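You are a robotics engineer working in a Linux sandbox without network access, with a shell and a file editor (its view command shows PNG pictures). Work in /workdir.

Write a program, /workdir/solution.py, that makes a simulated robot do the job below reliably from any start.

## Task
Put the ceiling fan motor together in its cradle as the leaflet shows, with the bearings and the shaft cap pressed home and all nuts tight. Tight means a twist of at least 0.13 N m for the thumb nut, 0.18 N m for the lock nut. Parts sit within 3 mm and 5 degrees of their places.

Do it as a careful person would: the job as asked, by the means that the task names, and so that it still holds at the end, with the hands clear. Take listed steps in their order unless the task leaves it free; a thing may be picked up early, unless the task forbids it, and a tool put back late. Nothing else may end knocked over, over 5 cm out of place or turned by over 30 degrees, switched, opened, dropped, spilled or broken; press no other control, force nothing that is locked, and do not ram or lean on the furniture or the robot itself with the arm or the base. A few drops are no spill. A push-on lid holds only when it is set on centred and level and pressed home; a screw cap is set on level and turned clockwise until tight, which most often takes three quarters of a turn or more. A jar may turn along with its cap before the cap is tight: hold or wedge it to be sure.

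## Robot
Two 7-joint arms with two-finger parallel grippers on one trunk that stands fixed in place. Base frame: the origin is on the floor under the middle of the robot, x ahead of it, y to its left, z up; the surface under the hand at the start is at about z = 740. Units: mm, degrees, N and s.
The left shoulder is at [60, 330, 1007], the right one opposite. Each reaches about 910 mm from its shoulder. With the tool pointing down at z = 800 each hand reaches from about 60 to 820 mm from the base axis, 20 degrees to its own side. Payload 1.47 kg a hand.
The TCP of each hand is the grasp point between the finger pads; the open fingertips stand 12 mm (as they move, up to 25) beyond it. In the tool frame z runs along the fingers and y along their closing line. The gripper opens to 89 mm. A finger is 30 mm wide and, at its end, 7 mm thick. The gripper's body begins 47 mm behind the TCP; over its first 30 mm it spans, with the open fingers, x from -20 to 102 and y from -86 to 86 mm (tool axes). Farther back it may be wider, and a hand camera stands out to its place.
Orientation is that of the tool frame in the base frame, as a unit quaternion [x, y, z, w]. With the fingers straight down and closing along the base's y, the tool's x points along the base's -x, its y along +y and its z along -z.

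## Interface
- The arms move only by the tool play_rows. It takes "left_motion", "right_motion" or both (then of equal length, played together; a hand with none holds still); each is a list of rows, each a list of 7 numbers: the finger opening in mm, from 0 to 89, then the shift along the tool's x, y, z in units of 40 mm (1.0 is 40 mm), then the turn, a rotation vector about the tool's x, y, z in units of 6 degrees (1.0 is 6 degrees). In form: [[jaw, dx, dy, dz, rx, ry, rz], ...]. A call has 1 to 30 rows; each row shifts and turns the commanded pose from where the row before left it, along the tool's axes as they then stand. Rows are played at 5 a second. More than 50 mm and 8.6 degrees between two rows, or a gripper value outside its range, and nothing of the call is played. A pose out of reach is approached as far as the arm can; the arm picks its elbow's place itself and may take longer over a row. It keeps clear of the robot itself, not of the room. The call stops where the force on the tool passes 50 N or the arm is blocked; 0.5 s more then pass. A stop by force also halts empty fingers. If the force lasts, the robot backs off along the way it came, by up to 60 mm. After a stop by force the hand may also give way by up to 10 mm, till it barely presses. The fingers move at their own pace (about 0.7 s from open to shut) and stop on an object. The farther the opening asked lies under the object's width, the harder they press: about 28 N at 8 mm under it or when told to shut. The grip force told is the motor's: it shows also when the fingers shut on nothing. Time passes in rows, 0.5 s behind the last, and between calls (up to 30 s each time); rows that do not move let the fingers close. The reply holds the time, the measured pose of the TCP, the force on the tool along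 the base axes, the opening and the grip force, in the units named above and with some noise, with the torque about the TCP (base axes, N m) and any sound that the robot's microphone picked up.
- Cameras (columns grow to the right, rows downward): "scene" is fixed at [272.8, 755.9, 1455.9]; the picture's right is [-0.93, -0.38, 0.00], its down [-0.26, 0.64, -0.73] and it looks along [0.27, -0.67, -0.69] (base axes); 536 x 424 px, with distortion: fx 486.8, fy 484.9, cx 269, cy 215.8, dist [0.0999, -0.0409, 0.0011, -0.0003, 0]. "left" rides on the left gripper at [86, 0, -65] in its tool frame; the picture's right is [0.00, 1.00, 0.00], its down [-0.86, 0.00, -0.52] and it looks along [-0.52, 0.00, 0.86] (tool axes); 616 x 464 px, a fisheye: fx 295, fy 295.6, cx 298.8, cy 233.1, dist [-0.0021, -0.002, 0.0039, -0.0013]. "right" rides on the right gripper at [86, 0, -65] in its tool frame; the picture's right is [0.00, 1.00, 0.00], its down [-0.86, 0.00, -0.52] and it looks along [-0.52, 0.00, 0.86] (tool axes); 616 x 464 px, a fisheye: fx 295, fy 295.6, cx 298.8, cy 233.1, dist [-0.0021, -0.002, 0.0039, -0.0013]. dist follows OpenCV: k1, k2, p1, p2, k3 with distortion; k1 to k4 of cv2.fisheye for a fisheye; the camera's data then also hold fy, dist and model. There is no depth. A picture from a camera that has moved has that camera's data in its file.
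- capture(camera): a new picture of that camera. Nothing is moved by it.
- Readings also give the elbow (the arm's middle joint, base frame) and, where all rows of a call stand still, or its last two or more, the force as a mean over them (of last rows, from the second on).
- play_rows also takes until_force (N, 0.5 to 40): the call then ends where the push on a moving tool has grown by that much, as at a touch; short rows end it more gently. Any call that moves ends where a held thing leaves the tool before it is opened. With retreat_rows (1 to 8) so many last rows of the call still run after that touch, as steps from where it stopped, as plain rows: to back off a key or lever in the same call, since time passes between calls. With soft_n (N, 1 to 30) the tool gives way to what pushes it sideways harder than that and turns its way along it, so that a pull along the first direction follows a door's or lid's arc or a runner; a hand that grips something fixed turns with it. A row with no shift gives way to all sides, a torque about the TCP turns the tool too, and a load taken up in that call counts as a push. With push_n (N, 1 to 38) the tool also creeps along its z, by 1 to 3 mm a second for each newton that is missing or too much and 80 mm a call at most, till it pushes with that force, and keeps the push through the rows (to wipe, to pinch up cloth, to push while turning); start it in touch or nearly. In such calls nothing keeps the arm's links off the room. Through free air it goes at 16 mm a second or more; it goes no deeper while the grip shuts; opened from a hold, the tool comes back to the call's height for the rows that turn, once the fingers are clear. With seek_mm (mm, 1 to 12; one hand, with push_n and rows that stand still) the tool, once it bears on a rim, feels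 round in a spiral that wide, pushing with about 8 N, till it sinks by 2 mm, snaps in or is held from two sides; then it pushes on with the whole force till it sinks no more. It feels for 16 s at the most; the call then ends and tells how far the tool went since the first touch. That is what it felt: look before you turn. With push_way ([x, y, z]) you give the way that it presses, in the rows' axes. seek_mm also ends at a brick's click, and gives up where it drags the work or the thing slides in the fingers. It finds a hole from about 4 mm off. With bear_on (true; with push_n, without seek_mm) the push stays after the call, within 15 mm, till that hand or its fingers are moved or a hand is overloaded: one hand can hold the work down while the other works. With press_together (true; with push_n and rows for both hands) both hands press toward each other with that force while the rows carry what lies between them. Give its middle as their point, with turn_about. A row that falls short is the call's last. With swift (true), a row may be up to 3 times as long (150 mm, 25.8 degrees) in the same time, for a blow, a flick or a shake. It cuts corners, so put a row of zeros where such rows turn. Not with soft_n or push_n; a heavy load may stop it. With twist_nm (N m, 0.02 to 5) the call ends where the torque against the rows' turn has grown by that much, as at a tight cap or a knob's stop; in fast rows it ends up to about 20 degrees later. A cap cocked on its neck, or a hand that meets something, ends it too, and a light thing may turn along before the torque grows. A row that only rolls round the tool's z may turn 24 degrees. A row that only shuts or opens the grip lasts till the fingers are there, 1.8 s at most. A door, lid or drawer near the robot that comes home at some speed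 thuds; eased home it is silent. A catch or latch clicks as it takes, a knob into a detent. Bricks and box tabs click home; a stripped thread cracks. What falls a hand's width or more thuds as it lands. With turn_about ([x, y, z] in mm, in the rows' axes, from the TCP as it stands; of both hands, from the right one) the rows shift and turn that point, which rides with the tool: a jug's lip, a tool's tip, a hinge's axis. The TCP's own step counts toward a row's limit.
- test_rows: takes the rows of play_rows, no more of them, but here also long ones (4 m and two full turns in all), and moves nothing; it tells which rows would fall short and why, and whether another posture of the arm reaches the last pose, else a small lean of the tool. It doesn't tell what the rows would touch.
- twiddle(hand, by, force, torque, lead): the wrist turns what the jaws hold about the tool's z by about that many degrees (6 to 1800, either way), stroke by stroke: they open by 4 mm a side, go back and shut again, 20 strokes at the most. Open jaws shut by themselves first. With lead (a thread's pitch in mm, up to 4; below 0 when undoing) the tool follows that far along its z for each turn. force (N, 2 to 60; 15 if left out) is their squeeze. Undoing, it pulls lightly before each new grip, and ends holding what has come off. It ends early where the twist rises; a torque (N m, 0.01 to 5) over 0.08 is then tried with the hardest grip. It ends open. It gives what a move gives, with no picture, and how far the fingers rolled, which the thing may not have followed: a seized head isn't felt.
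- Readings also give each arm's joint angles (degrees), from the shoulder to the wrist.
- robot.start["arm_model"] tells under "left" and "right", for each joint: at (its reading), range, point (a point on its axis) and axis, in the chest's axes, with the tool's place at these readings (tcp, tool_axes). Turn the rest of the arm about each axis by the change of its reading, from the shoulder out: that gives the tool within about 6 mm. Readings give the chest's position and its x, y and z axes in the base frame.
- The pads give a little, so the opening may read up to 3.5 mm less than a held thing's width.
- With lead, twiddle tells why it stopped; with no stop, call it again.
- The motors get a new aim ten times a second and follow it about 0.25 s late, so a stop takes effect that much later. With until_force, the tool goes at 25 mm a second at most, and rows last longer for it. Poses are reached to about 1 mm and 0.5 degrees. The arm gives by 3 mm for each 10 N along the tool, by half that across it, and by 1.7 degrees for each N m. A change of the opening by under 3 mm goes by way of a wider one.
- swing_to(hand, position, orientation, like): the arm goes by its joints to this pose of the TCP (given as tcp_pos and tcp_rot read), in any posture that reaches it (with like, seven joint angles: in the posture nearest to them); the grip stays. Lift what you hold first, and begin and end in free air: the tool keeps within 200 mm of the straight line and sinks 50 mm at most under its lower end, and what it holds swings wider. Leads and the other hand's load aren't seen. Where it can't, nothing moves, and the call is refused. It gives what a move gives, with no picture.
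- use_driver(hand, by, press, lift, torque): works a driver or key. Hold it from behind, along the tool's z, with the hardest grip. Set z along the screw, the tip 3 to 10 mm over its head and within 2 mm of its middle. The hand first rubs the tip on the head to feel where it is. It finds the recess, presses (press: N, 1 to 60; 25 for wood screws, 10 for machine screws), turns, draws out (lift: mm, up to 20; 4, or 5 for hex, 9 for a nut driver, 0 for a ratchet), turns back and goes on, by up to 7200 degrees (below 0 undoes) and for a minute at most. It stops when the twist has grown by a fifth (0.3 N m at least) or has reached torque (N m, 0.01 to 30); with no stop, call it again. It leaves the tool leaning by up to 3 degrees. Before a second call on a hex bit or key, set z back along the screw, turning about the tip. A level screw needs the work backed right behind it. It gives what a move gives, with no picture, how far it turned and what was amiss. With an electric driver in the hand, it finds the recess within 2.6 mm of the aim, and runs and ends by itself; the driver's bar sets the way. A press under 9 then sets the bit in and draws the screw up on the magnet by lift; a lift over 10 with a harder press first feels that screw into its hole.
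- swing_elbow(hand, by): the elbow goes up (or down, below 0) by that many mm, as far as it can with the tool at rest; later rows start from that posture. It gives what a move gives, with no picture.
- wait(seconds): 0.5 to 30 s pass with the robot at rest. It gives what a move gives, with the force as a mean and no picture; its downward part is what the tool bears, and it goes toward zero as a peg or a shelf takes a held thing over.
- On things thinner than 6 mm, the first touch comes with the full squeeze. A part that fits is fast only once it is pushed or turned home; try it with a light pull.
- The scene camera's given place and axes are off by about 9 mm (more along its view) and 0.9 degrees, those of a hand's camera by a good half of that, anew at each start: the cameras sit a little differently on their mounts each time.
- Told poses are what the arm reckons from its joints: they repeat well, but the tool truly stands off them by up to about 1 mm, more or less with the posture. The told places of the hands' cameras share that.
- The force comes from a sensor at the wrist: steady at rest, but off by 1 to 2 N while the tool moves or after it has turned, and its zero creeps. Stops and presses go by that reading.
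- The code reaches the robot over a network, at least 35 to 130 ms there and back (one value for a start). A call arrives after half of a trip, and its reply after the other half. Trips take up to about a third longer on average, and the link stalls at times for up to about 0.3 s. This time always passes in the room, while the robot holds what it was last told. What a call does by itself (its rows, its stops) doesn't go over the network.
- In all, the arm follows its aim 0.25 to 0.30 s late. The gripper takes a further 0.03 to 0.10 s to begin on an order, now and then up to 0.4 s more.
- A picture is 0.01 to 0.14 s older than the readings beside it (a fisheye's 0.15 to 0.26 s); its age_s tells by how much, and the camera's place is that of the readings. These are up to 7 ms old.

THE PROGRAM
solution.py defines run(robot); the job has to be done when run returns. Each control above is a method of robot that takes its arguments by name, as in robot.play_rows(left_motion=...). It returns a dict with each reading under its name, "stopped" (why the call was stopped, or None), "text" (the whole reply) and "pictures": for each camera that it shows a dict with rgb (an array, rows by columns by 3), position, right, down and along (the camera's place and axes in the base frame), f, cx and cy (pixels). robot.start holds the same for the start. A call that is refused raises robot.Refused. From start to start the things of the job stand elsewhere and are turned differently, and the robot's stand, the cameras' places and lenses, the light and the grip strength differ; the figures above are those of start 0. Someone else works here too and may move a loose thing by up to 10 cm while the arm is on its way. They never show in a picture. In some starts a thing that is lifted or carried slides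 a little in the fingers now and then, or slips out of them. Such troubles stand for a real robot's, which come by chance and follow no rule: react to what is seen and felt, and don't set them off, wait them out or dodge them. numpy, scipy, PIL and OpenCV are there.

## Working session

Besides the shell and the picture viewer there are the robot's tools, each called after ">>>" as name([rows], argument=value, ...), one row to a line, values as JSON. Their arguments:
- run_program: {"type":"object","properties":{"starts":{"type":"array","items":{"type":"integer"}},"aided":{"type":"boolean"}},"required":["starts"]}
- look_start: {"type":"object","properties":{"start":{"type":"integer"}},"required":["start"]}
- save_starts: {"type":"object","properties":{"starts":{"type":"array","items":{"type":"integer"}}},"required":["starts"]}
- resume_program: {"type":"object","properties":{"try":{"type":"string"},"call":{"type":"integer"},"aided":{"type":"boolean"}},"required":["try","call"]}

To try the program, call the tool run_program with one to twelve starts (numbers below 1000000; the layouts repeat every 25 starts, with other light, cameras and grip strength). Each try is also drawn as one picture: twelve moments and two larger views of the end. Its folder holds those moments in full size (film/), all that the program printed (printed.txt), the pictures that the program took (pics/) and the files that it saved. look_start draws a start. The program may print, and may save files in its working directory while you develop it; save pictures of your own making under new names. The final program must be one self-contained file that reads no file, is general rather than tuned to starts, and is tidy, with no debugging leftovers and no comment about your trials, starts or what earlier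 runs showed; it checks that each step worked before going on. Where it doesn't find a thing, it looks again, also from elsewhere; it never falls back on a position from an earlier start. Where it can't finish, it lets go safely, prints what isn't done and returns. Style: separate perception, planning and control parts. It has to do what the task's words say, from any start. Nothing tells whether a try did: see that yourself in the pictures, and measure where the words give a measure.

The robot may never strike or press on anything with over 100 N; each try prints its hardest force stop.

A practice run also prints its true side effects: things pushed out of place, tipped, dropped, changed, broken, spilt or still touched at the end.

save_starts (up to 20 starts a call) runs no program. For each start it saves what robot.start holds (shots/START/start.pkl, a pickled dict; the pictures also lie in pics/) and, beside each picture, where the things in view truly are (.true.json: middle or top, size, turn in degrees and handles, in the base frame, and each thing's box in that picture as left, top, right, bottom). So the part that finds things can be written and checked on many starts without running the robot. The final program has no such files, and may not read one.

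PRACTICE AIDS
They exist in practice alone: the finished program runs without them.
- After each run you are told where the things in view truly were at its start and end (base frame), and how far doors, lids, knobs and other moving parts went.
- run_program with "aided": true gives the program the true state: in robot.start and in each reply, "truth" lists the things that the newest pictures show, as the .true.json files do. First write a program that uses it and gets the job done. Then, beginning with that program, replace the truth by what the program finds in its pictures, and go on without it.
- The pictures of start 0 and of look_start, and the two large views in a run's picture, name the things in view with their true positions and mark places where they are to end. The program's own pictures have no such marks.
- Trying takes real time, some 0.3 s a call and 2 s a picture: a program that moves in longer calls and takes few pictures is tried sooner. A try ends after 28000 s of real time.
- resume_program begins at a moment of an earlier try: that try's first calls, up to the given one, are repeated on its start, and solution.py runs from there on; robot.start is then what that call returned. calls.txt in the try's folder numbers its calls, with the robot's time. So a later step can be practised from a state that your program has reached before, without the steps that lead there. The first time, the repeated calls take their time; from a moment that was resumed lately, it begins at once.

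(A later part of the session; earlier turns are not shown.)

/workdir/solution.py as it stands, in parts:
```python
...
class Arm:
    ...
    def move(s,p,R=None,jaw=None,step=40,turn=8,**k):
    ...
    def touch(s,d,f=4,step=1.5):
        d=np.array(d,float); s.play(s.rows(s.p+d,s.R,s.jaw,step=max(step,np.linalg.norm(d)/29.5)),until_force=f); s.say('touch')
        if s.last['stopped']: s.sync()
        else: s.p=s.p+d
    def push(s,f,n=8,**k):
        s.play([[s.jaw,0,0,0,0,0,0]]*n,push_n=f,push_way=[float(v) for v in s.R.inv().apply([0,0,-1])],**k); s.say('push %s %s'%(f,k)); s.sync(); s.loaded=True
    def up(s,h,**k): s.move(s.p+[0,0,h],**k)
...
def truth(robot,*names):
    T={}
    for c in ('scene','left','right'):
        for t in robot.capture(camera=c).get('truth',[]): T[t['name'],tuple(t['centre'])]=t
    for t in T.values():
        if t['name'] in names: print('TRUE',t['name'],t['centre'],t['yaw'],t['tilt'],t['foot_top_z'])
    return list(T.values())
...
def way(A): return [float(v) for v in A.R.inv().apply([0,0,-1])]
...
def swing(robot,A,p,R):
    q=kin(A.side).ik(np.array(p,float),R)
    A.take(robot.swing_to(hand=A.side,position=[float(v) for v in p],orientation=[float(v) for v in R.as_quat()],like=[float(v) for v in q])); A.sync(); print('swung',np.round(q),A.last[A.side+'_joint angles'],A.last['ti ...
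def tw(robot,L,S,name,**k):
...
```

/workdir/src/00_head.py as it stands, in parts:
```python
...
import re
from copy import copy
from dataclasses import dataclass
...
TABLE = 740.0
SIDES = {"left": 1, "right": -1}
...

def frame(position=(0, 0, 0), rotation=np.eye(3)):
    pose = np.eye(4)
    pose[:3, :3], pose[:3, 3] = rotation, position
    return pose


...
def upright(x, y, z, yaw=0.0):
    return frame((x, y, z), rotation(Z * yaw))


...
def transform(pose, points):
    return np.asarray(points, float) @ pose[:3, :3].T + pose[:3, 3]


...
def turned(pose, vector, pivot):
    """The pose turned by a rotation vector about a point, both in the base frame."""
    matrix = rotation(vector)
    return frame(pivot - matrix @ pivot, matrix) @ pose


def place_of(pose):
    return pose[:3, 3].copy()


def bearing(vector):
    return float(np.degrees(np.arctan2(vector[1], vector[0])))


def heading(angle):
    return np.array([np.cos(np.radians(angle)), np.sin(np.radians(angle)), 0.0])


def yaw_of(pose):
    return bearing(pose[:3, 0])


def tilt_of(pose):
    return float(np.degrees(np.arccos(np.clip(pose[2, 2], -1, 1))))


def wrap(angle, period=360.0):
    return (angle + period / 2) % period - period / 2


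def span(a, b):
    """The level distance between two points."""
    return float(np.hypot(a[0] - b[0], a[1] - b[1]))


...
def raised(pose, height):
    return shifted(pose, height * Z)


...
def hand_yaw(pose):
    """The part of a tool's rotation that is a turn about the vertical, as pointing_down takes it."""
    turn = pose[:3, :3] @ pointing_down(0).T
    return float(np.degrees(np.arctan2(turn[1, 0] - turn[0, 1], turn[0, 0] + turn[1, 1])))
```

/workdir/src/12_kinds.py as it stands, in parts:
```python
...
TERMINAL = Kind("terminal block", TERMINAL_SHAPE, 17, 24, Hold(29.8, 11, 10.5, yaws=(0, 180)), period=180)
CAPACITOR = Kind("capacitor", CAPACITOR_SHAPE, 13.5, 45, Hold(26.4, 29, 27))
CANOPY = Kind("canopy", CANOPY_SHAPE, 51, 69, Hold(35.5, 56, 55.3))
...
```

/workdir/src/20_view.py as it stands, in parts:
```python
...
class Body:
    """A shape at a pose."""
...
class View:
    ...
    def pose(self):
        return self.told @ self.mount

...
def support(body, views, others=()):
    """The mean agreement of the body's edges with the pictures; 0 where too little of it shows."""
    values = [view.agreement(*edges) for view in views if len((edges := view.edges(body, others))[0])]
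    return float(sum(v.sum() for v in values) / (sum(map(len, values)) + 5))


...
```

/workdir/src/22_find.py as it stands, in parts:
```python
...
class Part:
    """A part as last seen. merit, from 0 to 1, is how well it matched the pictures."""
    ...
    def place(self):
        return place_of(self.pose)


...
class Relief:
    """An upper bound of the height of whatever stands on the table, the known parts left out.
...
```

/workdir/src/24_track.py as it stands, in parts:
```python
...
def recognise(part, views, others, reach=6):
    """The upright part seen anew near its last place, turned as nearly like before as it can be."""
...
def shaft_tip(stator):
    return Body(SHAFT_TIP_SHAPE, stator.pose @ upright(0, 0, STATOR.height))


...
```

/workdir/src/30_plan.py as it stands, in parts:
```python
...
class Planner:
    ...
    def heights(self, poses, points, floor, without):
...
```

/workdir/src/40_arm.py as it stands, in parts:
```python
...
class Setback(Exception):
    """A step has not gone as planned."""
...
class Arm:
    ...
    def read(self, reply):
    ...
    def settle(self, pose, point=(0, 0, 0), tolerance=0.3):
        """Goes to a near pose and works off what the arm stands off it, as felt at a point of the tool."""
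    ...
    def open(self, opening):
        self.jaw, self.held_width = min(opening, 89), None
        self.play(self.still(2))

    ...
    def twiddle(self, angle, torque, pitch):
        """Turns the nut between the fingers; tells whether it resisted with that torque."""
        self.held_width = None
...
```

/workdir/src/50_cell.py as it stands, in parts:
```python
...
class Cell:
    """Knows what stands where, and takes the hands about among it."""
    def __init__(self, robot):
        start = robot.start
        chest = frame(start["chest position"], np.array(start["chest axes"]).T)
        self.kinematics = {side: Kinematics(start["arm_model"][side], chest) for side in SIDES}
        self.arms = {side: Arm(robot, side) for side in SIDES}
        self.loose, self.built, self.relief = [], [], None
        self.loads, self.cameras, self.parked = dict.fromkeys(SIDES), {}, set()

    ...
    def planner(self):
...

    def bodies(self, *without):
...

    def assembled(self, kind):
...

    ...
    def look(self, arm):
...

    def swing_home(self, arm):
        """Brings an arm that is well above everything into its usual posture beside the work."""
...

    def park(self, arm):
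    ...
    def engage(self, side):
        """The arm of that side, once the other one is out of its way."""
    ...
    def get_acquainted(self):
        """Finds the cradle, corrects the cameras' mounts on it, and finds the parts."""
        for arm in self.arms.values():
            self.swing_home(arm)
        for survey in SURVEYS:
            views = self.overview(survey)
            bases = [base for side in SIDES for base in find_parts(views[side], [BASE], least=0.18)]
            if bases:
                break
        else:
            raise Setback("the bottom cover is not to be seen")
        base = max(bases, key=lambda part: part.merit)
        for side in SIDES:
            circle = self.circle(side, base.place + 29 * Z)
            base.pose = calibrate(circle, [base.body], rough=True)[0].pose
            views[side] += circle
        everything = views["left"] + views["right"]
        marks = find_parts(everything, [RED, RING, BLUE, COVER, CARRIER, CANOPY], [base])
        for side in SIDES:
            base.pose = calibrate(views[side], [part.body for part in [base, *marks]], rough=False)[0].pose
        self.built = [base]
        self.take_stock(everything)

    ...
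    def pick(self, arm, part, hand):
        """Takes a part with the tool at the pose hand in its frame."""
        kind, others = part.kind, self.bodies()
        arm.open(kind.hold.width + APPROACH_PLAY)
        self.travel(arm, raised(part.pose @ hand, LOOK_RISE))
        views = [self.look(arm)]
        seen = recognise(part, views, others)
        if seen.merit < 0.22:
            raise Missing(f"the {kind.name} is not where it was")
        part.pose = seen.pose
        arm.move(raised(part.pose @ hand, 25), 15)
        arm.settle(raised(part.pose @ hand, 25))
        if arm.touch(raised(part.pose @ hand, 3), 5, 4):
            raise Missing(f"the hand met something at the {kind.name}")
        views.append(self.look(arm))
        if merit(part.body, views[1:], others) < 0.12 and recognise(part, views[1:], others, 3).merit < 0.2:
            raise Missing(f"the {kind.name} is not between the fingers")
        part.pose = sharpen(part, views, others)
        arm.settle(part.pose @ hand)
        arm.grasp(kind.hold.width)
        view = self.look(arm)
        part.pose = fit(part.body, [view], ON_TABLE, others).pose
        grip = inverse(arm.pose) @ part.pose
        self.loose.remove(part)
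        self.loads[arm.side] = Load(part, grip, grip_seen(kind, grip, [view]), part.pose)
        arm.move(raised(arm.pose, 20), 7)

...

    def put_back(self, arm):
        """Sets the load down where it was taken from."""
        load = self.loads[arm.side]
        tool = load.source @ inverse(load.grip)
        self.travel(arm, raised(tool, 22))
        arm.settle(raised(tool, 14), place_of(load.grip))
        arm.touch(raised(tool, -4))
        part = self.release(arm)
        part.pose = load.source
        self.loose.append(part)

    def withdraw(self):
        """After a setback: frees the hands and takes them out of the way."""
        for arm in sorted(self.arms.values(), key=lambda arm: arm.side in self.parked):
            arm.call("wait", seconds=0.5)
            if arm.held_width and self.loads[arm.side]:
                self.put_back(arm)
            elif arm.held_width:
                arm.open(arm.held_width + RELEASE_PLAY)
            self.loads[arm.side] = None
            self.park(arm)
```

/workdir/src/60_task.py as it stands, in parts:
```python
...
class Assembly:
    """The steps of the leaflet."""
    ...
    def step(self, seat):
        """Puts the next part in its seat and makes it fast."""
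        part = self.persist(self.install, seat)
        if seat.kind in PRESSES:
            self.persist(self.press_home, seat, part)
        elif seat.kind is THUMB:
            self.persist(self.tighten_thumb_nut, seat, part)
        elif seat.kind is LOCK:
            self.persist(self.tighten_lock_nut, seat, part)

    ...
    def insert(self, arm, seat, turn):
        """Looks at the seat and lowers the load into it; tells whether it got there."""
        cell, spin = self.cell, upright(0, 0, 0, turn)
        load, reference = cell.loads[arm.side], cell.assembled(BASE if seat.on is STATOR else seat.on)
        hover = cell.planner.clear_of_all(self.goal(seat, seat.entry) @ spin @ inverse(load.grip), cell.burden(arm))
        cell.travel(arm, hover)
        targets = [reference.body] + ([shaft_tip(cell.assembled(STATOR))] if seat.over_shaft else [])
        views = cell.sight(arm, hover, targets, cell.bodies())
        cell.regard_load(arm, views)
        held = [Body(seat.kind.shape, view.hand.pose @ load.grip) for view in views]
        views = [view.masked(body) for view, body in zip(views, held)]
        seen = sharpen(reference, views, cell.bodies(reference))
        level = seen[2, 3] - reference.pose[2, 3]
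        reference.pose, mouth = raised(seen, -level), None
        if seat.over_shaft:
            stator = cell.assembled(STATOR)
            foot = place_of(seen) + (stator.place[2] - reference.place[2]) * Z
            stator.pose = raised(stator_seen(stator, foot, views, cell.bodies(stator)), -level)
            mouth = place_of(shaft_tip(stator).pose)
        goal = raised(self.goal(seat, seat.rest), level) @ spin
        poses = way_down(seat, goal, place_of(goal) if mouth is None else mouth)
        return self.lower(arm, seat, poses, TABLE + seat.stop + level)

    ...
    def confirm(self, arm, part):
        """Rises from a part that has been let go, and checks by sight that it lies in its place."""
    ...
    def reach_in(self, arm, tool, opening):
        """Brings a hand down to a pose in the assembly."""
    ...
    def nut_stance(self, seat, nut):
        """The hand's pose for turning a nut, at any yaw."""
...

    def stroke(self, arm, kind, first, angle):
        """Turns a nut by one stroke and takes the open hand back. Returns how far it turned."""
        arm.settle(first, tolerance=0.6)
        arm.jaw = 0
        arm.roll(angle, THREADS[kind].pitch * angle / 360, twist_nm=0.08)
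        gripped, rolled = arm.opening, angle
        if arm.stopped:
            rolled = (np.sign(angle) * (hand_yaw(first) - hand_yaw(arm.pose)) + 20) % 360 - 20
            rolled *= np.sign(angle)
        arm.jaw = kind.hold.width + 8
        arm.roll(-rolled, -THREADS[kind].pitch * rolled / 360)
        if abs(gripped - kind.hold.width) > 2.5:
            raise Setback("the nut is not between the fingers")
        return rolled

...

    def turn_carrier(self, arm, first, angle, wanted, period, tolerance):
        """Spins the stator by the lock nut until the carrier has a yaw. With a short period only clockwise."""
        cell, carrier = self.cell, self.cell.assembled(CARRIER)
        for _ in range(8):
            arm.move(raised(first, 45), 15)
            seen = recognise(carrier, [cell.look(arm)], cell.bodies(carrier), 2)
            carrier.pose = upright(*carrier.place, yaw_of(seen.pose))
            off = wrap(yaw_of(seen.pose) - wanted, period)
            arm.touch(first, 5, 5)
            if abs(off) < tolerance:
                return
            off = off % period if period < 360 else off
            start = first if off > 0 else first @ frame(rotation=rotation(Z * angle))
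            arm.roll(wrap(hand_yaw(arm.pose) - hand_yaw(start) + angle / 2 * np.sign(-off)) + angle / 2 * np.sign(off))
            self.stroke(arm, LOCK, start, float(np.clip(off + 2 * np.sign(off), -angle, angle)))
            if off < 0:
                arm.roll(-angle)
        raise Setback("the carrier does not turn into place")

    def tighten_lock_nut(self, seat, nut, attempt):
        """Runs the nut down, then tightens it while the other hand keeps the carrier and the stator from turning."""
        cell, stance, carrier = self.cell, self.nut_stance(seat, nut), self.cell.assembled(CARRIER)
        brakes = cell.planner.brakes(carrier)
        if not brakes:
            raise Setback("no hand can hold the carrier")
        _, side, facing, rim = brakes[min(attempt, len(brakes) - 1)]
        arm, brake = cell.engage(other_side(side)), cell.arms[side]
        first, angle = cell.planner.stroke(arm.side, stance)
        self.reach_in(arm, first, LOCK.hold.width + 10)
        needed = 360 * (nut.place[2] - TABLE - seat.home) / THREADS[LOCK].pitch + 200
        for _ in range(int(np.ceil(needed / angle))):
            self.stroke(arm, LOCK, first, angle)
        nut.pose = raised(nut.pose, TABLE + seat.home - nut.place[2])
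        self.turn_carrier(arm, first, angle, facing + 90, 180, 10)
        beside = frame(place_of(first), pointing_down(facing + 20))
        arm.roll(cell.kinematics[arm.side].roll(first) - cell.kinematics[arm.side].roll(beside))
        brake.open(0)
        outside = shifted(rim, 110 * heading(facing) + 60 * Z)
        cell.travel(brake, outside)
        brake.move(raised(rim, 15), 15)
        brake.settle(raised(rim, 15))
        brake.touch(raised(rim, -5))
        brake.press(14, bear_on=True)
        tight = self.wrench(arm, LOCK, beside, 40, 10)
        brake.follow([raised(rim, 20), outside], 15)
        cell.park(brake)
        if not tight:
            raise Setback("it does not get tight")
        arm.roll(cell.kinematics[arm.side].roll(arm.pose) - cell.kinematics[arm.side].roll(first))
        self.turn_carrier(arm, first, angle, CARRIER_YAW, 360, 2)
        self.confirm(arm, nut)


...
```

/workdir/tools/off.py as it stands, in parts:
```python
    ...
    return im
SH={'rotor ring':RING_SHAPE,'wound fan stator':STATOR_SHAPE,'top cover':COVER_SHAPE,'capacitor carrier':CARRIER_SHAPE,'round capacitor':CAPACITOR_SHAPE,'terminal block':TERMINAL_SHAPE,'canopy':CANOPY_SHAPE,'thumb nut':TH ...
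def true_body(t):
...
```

```bash
cd /workdir; python3 - <<'E'
s=open('src/60_task.py').read()
a=s.index('    def stroke(self'); b=s.index('    def tighten_lock_nut')
s=s[:a]+'''    def aim(self, arm, kind, pose):
        """Rolls the open hand about a nut, to a pose."""
        roll = self.cell.kinematics[arm.side].roll
        arm.jaw = kind.hold.width + 8
        arm.roll(roll(arm.pose) - roll(pose), arm.pose[2, 3] - pose[2, 3])
        arm.settle(pose, tolerance=0.6)

    def stroke(self, arm, kind, first, angle):
        """Turns a nut by one stroke; tells whether it went lightly."""
        self.aim(arm, kind, first)
        arm.jaw = 0
        arm.roll(angle, THREADS[kind].pitch * angle / 360, twist_nm=0.08)
        if abs(arm.opening - kind.hold.width) > 2.5:
            raise Setback("the nut is not between the fingers")
        return not arm.stopped

    def wrench(self, arm, kind, first, angle, tries):
        """Turns a nut with the hardest grip; tells whether it resisted with its torque twice in a row."""
        resisted = 0
        for _ in range(tries):
            self.aim(arm, kind, first)
            resisted = resisted + 1 if arm.twiddle(angle, THREADS[kind].torque, THREADS[kind].pitch) else 0
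            if resisted == 2:
                return True
        return False

    def tighten_thumb_nut(self, seat, nut, attempt):
        cell, stance = self.cell, self.nut_stance(seat, nut)
        outward = bearing(nut.place - cell.assembled(BASE).place)
        strokes = {side: cell.planner.stroke(side, stance, outward) for side in SIDES}
        side = max(SIDES, key=lambda side: strokes[side][1] - 25 * (side in cell.parked))
        first, angle = strokes[side]
        arm = cell.engage(side)
        self.reach_in(arm, first, THUMB.hold.width + 10)
        left = 1.3 * 360 * (seat.rest - seat.home) / THREADS[THUMB].pitch
        for _ in range(3):
            while left > 0 and self.stroke(arm, THUMB, first, angle):
                left -= angle
            if self.wrench(arm, THUMB, first, 50, 3):
                nut.pose = raised(nut.pose, TABLE + seat.home - nut.place[2])
                return self.confirm(arm, nut)
        raise Setback("it does not get tight")

    def turn_carrier(self, arm, first, angle, wanted, period, tolerance):
        """Spins the stator by the lock nut until the carrier has a yaw. With a short period only clockwise."""
        cell, carrier = self.cell, self.cell.assembled(CARRIER)
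        for _ in range(8):
            arm.open(LOCK.hold.width + 8)
            low = arm.pose
            arm.move(raised(low, 45), 15)
            seen = recognise(carrier, [cell.look(arm)], cell.bodies(carrier), 2)
            carrier.pose = upright(*carrier.place, yaw_of(seen.pose))
            arm.touch(low, 5, 5)
            off = wrap(yaw_of(seen.pose) - wanted, period)
            if abs(off) < tolerance:
                return
            off = off % period if period < 360 else off
            start = first if off > 0 else turned(first, -Z * angle, place_of(first))
            self.stroke(arm, LOCK, start, np.clip(off + 2 * np.sign(off), -angle, angle))
        raise Setback("the carrier does not turn into place")

'''+s[b:]
s=s.replace('''        arm.roll(cell.kinematics[arm.side].roll(first) - cell.kinematics[arm.side].roll(beside))
''','''        self.aim(arm, LOCK, beside)
''').replace('''        arm.roll(cell.kinematics[arm.side].roll(arm.pose) - cell.kinematics[arm.side].roll(first))
''','')
open('src/60_task.py','w').write(s)
s=open('src/50_cell.py').read()
a=s.index('    def withdraw')
s=s[:a]+'''    def withdraw(self):
        """After a setback: frees the hands and takes them out of the way."""
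        for arm in self.arms.values():
            if arm.held_width and self.loads[arm.side]:
                with suppress(Missing):
                    self.put_back(arm)
            self.loads[arm.side] = None
            if arm.jaw == 0:
                arm.open(arm.opening + RELEASE_PLAY)
        for arm in self.arms.values():
            try:
                self.park(arm)
            except Setback:
                self.swing_home(arm)
'''
s=s.replace("self.loose, self.built, self.relief = [], [], None","self.loose, self.built, self.relief = [], [], Relief([], [])")
open('src/50_cell.py','w').write(s)
s=open('src/00_head.py').read()
s=s.replace("from copy import copy","from contextlib import suppress\nfrom copy import copy")
open('src/00_head.py','w').write(s)
E
cat > tools/harness.py <<'E'


# ---------------- development harness ----------------
import pickle as _pk, sys as _sys, time as _tm, traceback as _tb, base64 as _b64, zlib as _zl, resource as _rs, io as _io
np.set_printoptions(suppress=True, linewidth=250, precision=1)
_log = open('log.txt', 'w', buffering=1)
_S = dict(n=0, t=0, truth=[], looks=[], ind=0)
_KINDS = {k.name: k for k in (BASE, RED, RING, STATOR, BLUE, COVER, THUMB, CARRIER, LOCK, TERMINAL, CAPACITOR, CANOPY, CAP)}
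_TN = {'stator': 'wound fan stator', 'carrier': 'capacitor carrier', 'capacitor': 'round capacitor'}
def _L(*a): print('%4d %6.1f' % (_S['n'], _S['t']), *a, file=_log)
def _P(p): return '(%.1f %.1f %.1f y%.1f t%.1f)' % (*p[:3, 3], yaw_of(p), tilt_of(p))
def _T(kind, near):
    c = [t for t in _S['truth'] if t['name'] == _TN.get(kind.name, kind.name)]
    if not c: return ''
    t = min(c, key=lambda t: span(t['centre'], near)); p = np.array(t['centre'], float); y = t['yaw']
    if kind in (BASE, COVER): y += 90; p = p - 9.5 * heading(y)
    if kind is CARRIER: y += 180
    return 'TRUE(%.1f %.1f %.0f..%.0f y%.0f t%.0f)' % (p[0], p[1], *t['foot_top_z'], wrap(y), t['tilt'])
class _Spy:
    def __init__(s, r): s.r = r; s.start = r.start; s.Refused = r.Refused
    def __getattr__(s, name):
        def f(**k):
            _S['n'] += 1
            r = getattr(s.r, name)(**k); _S['t'] = r.get('time', _S['t'])
            if name == 'capture': _S['truth'] = r.get('truth', [])
            return r
        return f
_call = Arm.call
def _lcall(s, control, **k):
    try: _call(s, control, **k)
    finally:
        rows = k.get(s.side + '_motion'); o = {a: (round(b, 2) if isinstance(b, float) else b) for a, b in k.items() if a not in (s.side + '_motion', 'push_way', 'hand', 'position', 'orientation', 'like')}
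        tx = ' / '.join(l for l in s.text.split('\n') if not l.startswith(('time', 'left_', 'right_', 'chest', 'truth')) and 'joints allow' not in l)
        if control != 'wait' or tx:
            _L('  .', s.side[0], _sys._getframe(2).f_code.co_name if rows else control, len(rows) if rows else '', o or '', '%.1f %.1f %.1f y%.1f l%.0f' % (*s.pose[:3, 3], hand_yaw(s.pose), 180 - tilt_of(s.pose)), 'o%.1f' % s.opening, 'F', s.force, tx.split('; the commanded')[0][:230])
Arm.call = _lcall
_look = Arm.look
def _llook(s):
    v = _look(s); v.n = _S['n']
    _S['looks'].append(dict(n=_S['n'], side=s.side, pose=s.pose, opening=s.opening, mount=s.mount, truth=_S['truth']))
    _pk.dump(_S['looks'], open('looks.pkl', 'wb')); return v
Arm.look = _llook
def _wrapf(name, show):
    f = globals()[name]
    def g(*a, **k):
        r = f(*a, **k); _L(name, show(r, *a)); return r
    globals()[name] = g
def _N(views): return [getattr(v, 'n', 0) for v in views]
_wrapf('recognise', lambda r, p, v, *a: '%s %s was %s now %s m%.2f %s' % (p.kind.name, _N(v), _P(p.pose), _P(r.pose), r.merit, _T(p.kind, r.place)))
_wrapf('sharpen', lambda r, p, v, o: '%s %s was %s now %s s%.2f %s' % (p.kind.name, _N(v), _P(p.pose), _P(r), support(Body(p.kind.shape, r), v, o), _T(p.kind, r[:3, 3])))
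_wrapf('grip_seen', lambda r, k, g, v: '%s %s was %s now %s s%.2f %s' % (k.name, _N(v), _P(v[-1].hand.pose @ g), _P(v[-1].hand.pose @ r), support(Body(k.shape, v[-1].hand.pose @ r), v[-1:]), _T(k, v[-1].hand.pose[:3, 3])))
_wrapf('stator_seen', lambda r, p, f, v, o: '%s tip %s s%.2f %s' % (_P(r), transform(r, (0, 0, 150)), support(shaft_tip(Part(STATOR, r)), v, o), _T(STATOR, f)))
_wrapf('inspect', lambda r, p, v, o: '%s %s want %s seen %s m%.2f %s' % (p.kind.name, _N(v), _P(p.pose), _P(r.pose), r.merit, _T(p.kind, r.place)))
_wrapf('find_parts', lambda r, *a: '; '.join('%s %.0f,%.0f m%.2f' % (p.kind.name, *p.place[:2], p.merit) for p in r))
def _wrapm(cls, name, show):
    f = getattr(cls, name)
    def g(*a, **k):
        _L('#', name, show(*a)); return f(*a, **k)
    setattr(cls, name, g)
_wrapm(Cell, 'pick', lambda c, arm, p, h: '%s %s lean %.0f' % (p.kind.name, arm.side, 180 - tilt_of(h)))
_wrapm(Assembly, 'lower', lambda s, arm, seat, poses, stop: '%s .. %s stop %.1f, tool-foot %.1f' % (_P(poses[0]), _P(poses[-1]), stop, arm.pose[2, 3] - (arm.pose @ s.cell.loads[arm.side].grip)[2, 3]))
for _n in ('press_home', 'tighten_thumb_nut', 'tighten_lock_nut', 'turn_carrier'): _wrapm(Assembly, _n, lambda *a: '')
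for _n in ('withdraw', 'search', 'put_back'): _wrapm(Cell, _n, lambda *a: '')
def _state(c):
    pp = lambda L: [(p.kind.name, p.pose, p.merit) for p in L]
    return dict(loose=pp(c.loose), built=pp(c.built), relief=c.relief.heights.astype(np.float32), mounts={s: a.mount for s, a in c.arms.items()}, parked=c.parked, start={k: v for k, v in c.arms['left'].robot.start.items() if k in ('arm_model', 'chest position', 'chest axes')}, n=_S['n'], jaws={s: a.jaw for s, a in c.arms.items()})
_step = Assembly.step
def _lstep(s, seat):
    i = SEATS.index(seat); _L('=== STEP', i, seat.kind.name, 'cpu %.0f mem %d' % (_tm.process_time(), _rs.getrusage(0).ru_maxrss / 1024), _tm.ctime()[11:19])
    if i >= _STOP: raise Setback('dev stop')
    _pk.dump(_state(s.cell), open('state%d.pkl' % i, 'wb')); _step(s, seat)
Assembly.step = _lstep
def print(*a, file=None, _p=print):
    _p(*a, file=file)
    if file is None: _L('!!!', *a)
_run = run
def run(robot):
    spy = _Spy(robot)
    try:
        if not _RESUME: return _run(spy)
        st = _pk.loads(_zl.decompress(_b64.b64decode(_RESUME))); spy.start = {**robot.start, **st['start']}; _S['n'] = st['n']
        def acq(c):
            c.loose, c.built = ([Part(_KINDS[k], p, m) for k, p, m in st[L]] for L in ('loose', 'built')); c.relief.heights = st['relief']; c.parked = st['parked']
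            for s, a in c.arms.items(): a.mount[:] = st['mounts'][s]; a.jaw = st['jaws'][s]; c.look(a)
        Cell.get_acquainted = acq
        step = Assembly.step
        Assembly.step = lambda s, seat: step(s, seat) if SEATS.index(seat) >= len(st['built']) - 1 else None
        _run(spy)
    except Exception:
        _tb.print_exc(file=_log); print('CRASH', _tb.format_exc()[-400:])
    finally:
        _L('=== END cpu %.0f' % _tm.process_time(), _tm.ctime()[11:19])
E
cat > tools/build.py <<'E'
"""build.py [final] [stop=N] [resume=RUN:STEP]"""
import sys,glob,zlib,base64,pickle
o=dict(a.split('=') for a in sys.argv[1:] if '=' in a)
s=''.join(open(f).read() for f in sorted(glob.glob('/workdir/src/[0-9]*.py')))
if 'final' not in sys.argv:
    R=''
    if 'resume' in o:
        run,step=o['resume'].split(':'); b=open(glob.glob(f'/workdir/runs/{run}*/state{step}.pkl')[0],'rb').read(); R=base64.b64encode(zlib.compress(b)).decode(); print('resume at call',pickle.loads(b)['n'])
    s+='\n_STOP=%d\n_RESUME=%r\n'%(int(o.get('stop',99)),R)+open('/workdir/tools/harness.py').read()
compile(s,'solution.py','exec'); open('/workdir/solution.py','w').write(s); print(len(s.split('\n')),'lines')
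E
python3 tools/build.py; python3 -m pyflakes solution.py 2>&1 | head
```

```text
1900 lines
python3.13: No module named pyflakes
```

>>> run_program(starts=[1,13], aided=true)

```text
start 1: the program ran to its end; ended at 682 s after 429 calls; force stops 0; side effects: none; picture: runs/024_start1/film.png
truly, at the start (base frame, mm): rotor ring middle [760.0, 362.0, 748.0], turned -14.0 degrees; wound fan stator middle [713.0, 148.0, 825.0], turned -93.0 degrees; top cover middle [467.0, 219.0, 760.0], turned -6.0 degrees; capacitor carrier middle [592.0, -156.0, 748.0], turned -83.0 degrees; round capacitor middle [599.0, 142.0, 762.0], turned 171.0 degrees; terminal block middle [458.0, -125.0, 752.0], turned -113.0 degrees; canopy middle [643.0, -310.0, 774.0], turned -126.0 degrees; thumb nut middle [470.0, -338.0, 752.0], turned -42.0 degrees; thumb nut middle [470.0, -69.0, 752.0], turned 42.0 degrees; thumb nut middle [408.0, 87.0, 752.0], turned 105.0 degrees; red bearing middle [590.0, 201.0, 745.0], turned -108.0 degrees; blue bearing middle [698.0, -124.0, 745.0], turned 177.0 degrees; lock nut middle [491.0, -257.0, 747.0], turned 2.0 degrees; shaft cap middle [710.0, -171.0, 747.0], turned 162.0 degrees; bottom cover middle [591.0, 20.0, 771.0], turned -90.0 degrees; wooden stator ring middle [713.0, 148.0, 750.0], turned -93.0 degrees
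truly, at the end (base frame, mm): rotor ring middle [581.0, 21.0, 778.0], turned -45.0 degrees; wound fan stator middle [439.0, 8.0, 813.0], turned -150.0 degrees; top cover middle [467.0, 219.0, 760.0], turned -6.0 degrees; capacitor carrier middle [592.0, -156.0, 748.0], turned -83.0 degrees; round capacitor middle [600.0, 153.0, 762.0], turned -177.0 degrees; terminal block middle [458.0, -125.0, 752.0], turned -113.0 degrees; canopy middle [643.0, -310.0, 774.0], turned -126.0 degrees; thumb nut middle [470.0, -338.0, 752.0], turned -42.0 degrees; thumb nut middle [470.0, -69.0, 752.0], turned 42.0 degrees; thumb nut middle [408.0, 87.0, 752.0], turned 105.0 degrees; red bearing middle [582.0, 21.0, 757.0], turned -123.0 degrees; blue bearing middle [698.0, -124.0, 745.0], turned 177.0 degrees; lock nut middle [491.0, -257.0, 747.0], turned 2.0 degrees; shaft cap middle [710.0, -171.0, 747.0], turned 162.0 degrees; black knob nut middle [502.0, -570.0, 858.0], turned -90.0 degrees; bearing bridge middle [502.0, -610.0, 837.0], turned -90.0 degrees
stator: it does not lie in its seat
stator: the part slipped out of the fingers
stator: no such part is seen within reach
stator: no such part is seen within reach
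stator: no such part is seen within reach
Stopped, as no such part is seen within reach. Not done: stator, blue bearing, top cover, thumb nut, thumb nut, thumb nut, carrier, lock nut, terminal block, capacitor, canopy, shaft cap.

start 13: the program ran to its end; ended at 82 s after 49 calls; force stops 0; side effects: none; picture: runs/024_start13/film.png
truly, at the start (base frame, mm): rotor ring middle [728.0, 416.0, 748.0], turned -120.0 degrees; wound fan stator middle [726.0, 166.0, 825.0], turned -97.0 degrees; top cover middle [391.0, 281.0, 760.0], turned 56.0 degrees; capacitor carrier middle [544.0, -100.0, 748.0], turned 60.0 degrees; round capacitor middle [702.0, 4.0, 762.0], turned -85.0 degrees; terminal block middle [703.0, -83.0, 752.0], turned -64.0 degrees; canopy middle [579.0, -274.0, 774.0], turned -71.0 degrees; thumb nut middle [442.0, 111.0, 752.0], turned -158.0 degrees; thumb nut middle [394.0, -85.0, 752.0], turned -107.0 degrees; thumb nut middle [700.0, -227.0, 752.0], turned 48.0 degrees; red bearing middle [647.0, 280.0, 745.0], turned 73.0 degrees; blue bearing middle [542.0, 190.0, 745.0], turned 114.0 degrees; lock nut middle [376.0, -280.0, 747.0], turned -25.0 degrees; shaft cap middle [452.0, -241.0, 747.0], turned 44.0 degrees; bottom cover middle [591.0, 70.0, 771.0], turned -90.0 degrees; wooden stator ring middle [726.0, 166.0, 750.0], turned -97.0 degrees
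truly, at the end (base frame, mm): rotor ring middle [728.0, 416.0, 748.0], turned -120.0 degrees; wound fan stator middle [726.0, 166.0, 825.0], turned -97.0 degrees; top cover middle [391.0, 281.0, 760.0], turned 56.0 degrees; capacitor carrier middle [544.0, -100.0, 748.0], turned 60.0 degrees; round capacitor middle [702.0, 4.0, 762.0], turned -85.0 degrees; terminal block middle [703.0, -83.0, 752.0], turned -64.0 degrees; canopy middle [579.0, -274.0, 774.0], turned -71.0 degrees; thumb nut middle [442.0, 111.0, 752.0], turned -158.0 degrees; thumb nut middle [394.0, -85.0, 752.0], turned -107.0 degrees; thumb nut middle [700.0, -227.0, 752.0], turned 48.0 degrees; red bearing middle [647.0, 280.0, 745.0], turned 73.0 degrees; blue bearing middle [542.0, 190.0, 745.0], turned 114.0 degrees; lock nut middle [376.0, -280.0, 747.0], turned -25.0 degrees; shaft cap middle [452.0, -241.0, 747.0], turned 44.0 degrees; black knob nut middle [502.0, -520.0, 858.0], turned -90.0 degrees; bearing bridge middle [502.0, -560.0, 837.0], turned -90.0 degrees
Stopped, as the right arm fell short by 4 mm: out of reach. Not done: red bearing, rotor ring, stator, blue bearing, top cover, thumb nut, thumb nut, thumb nut, carrier, lock nut, terminal block, capacitor, canopy, shaft cap.
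```

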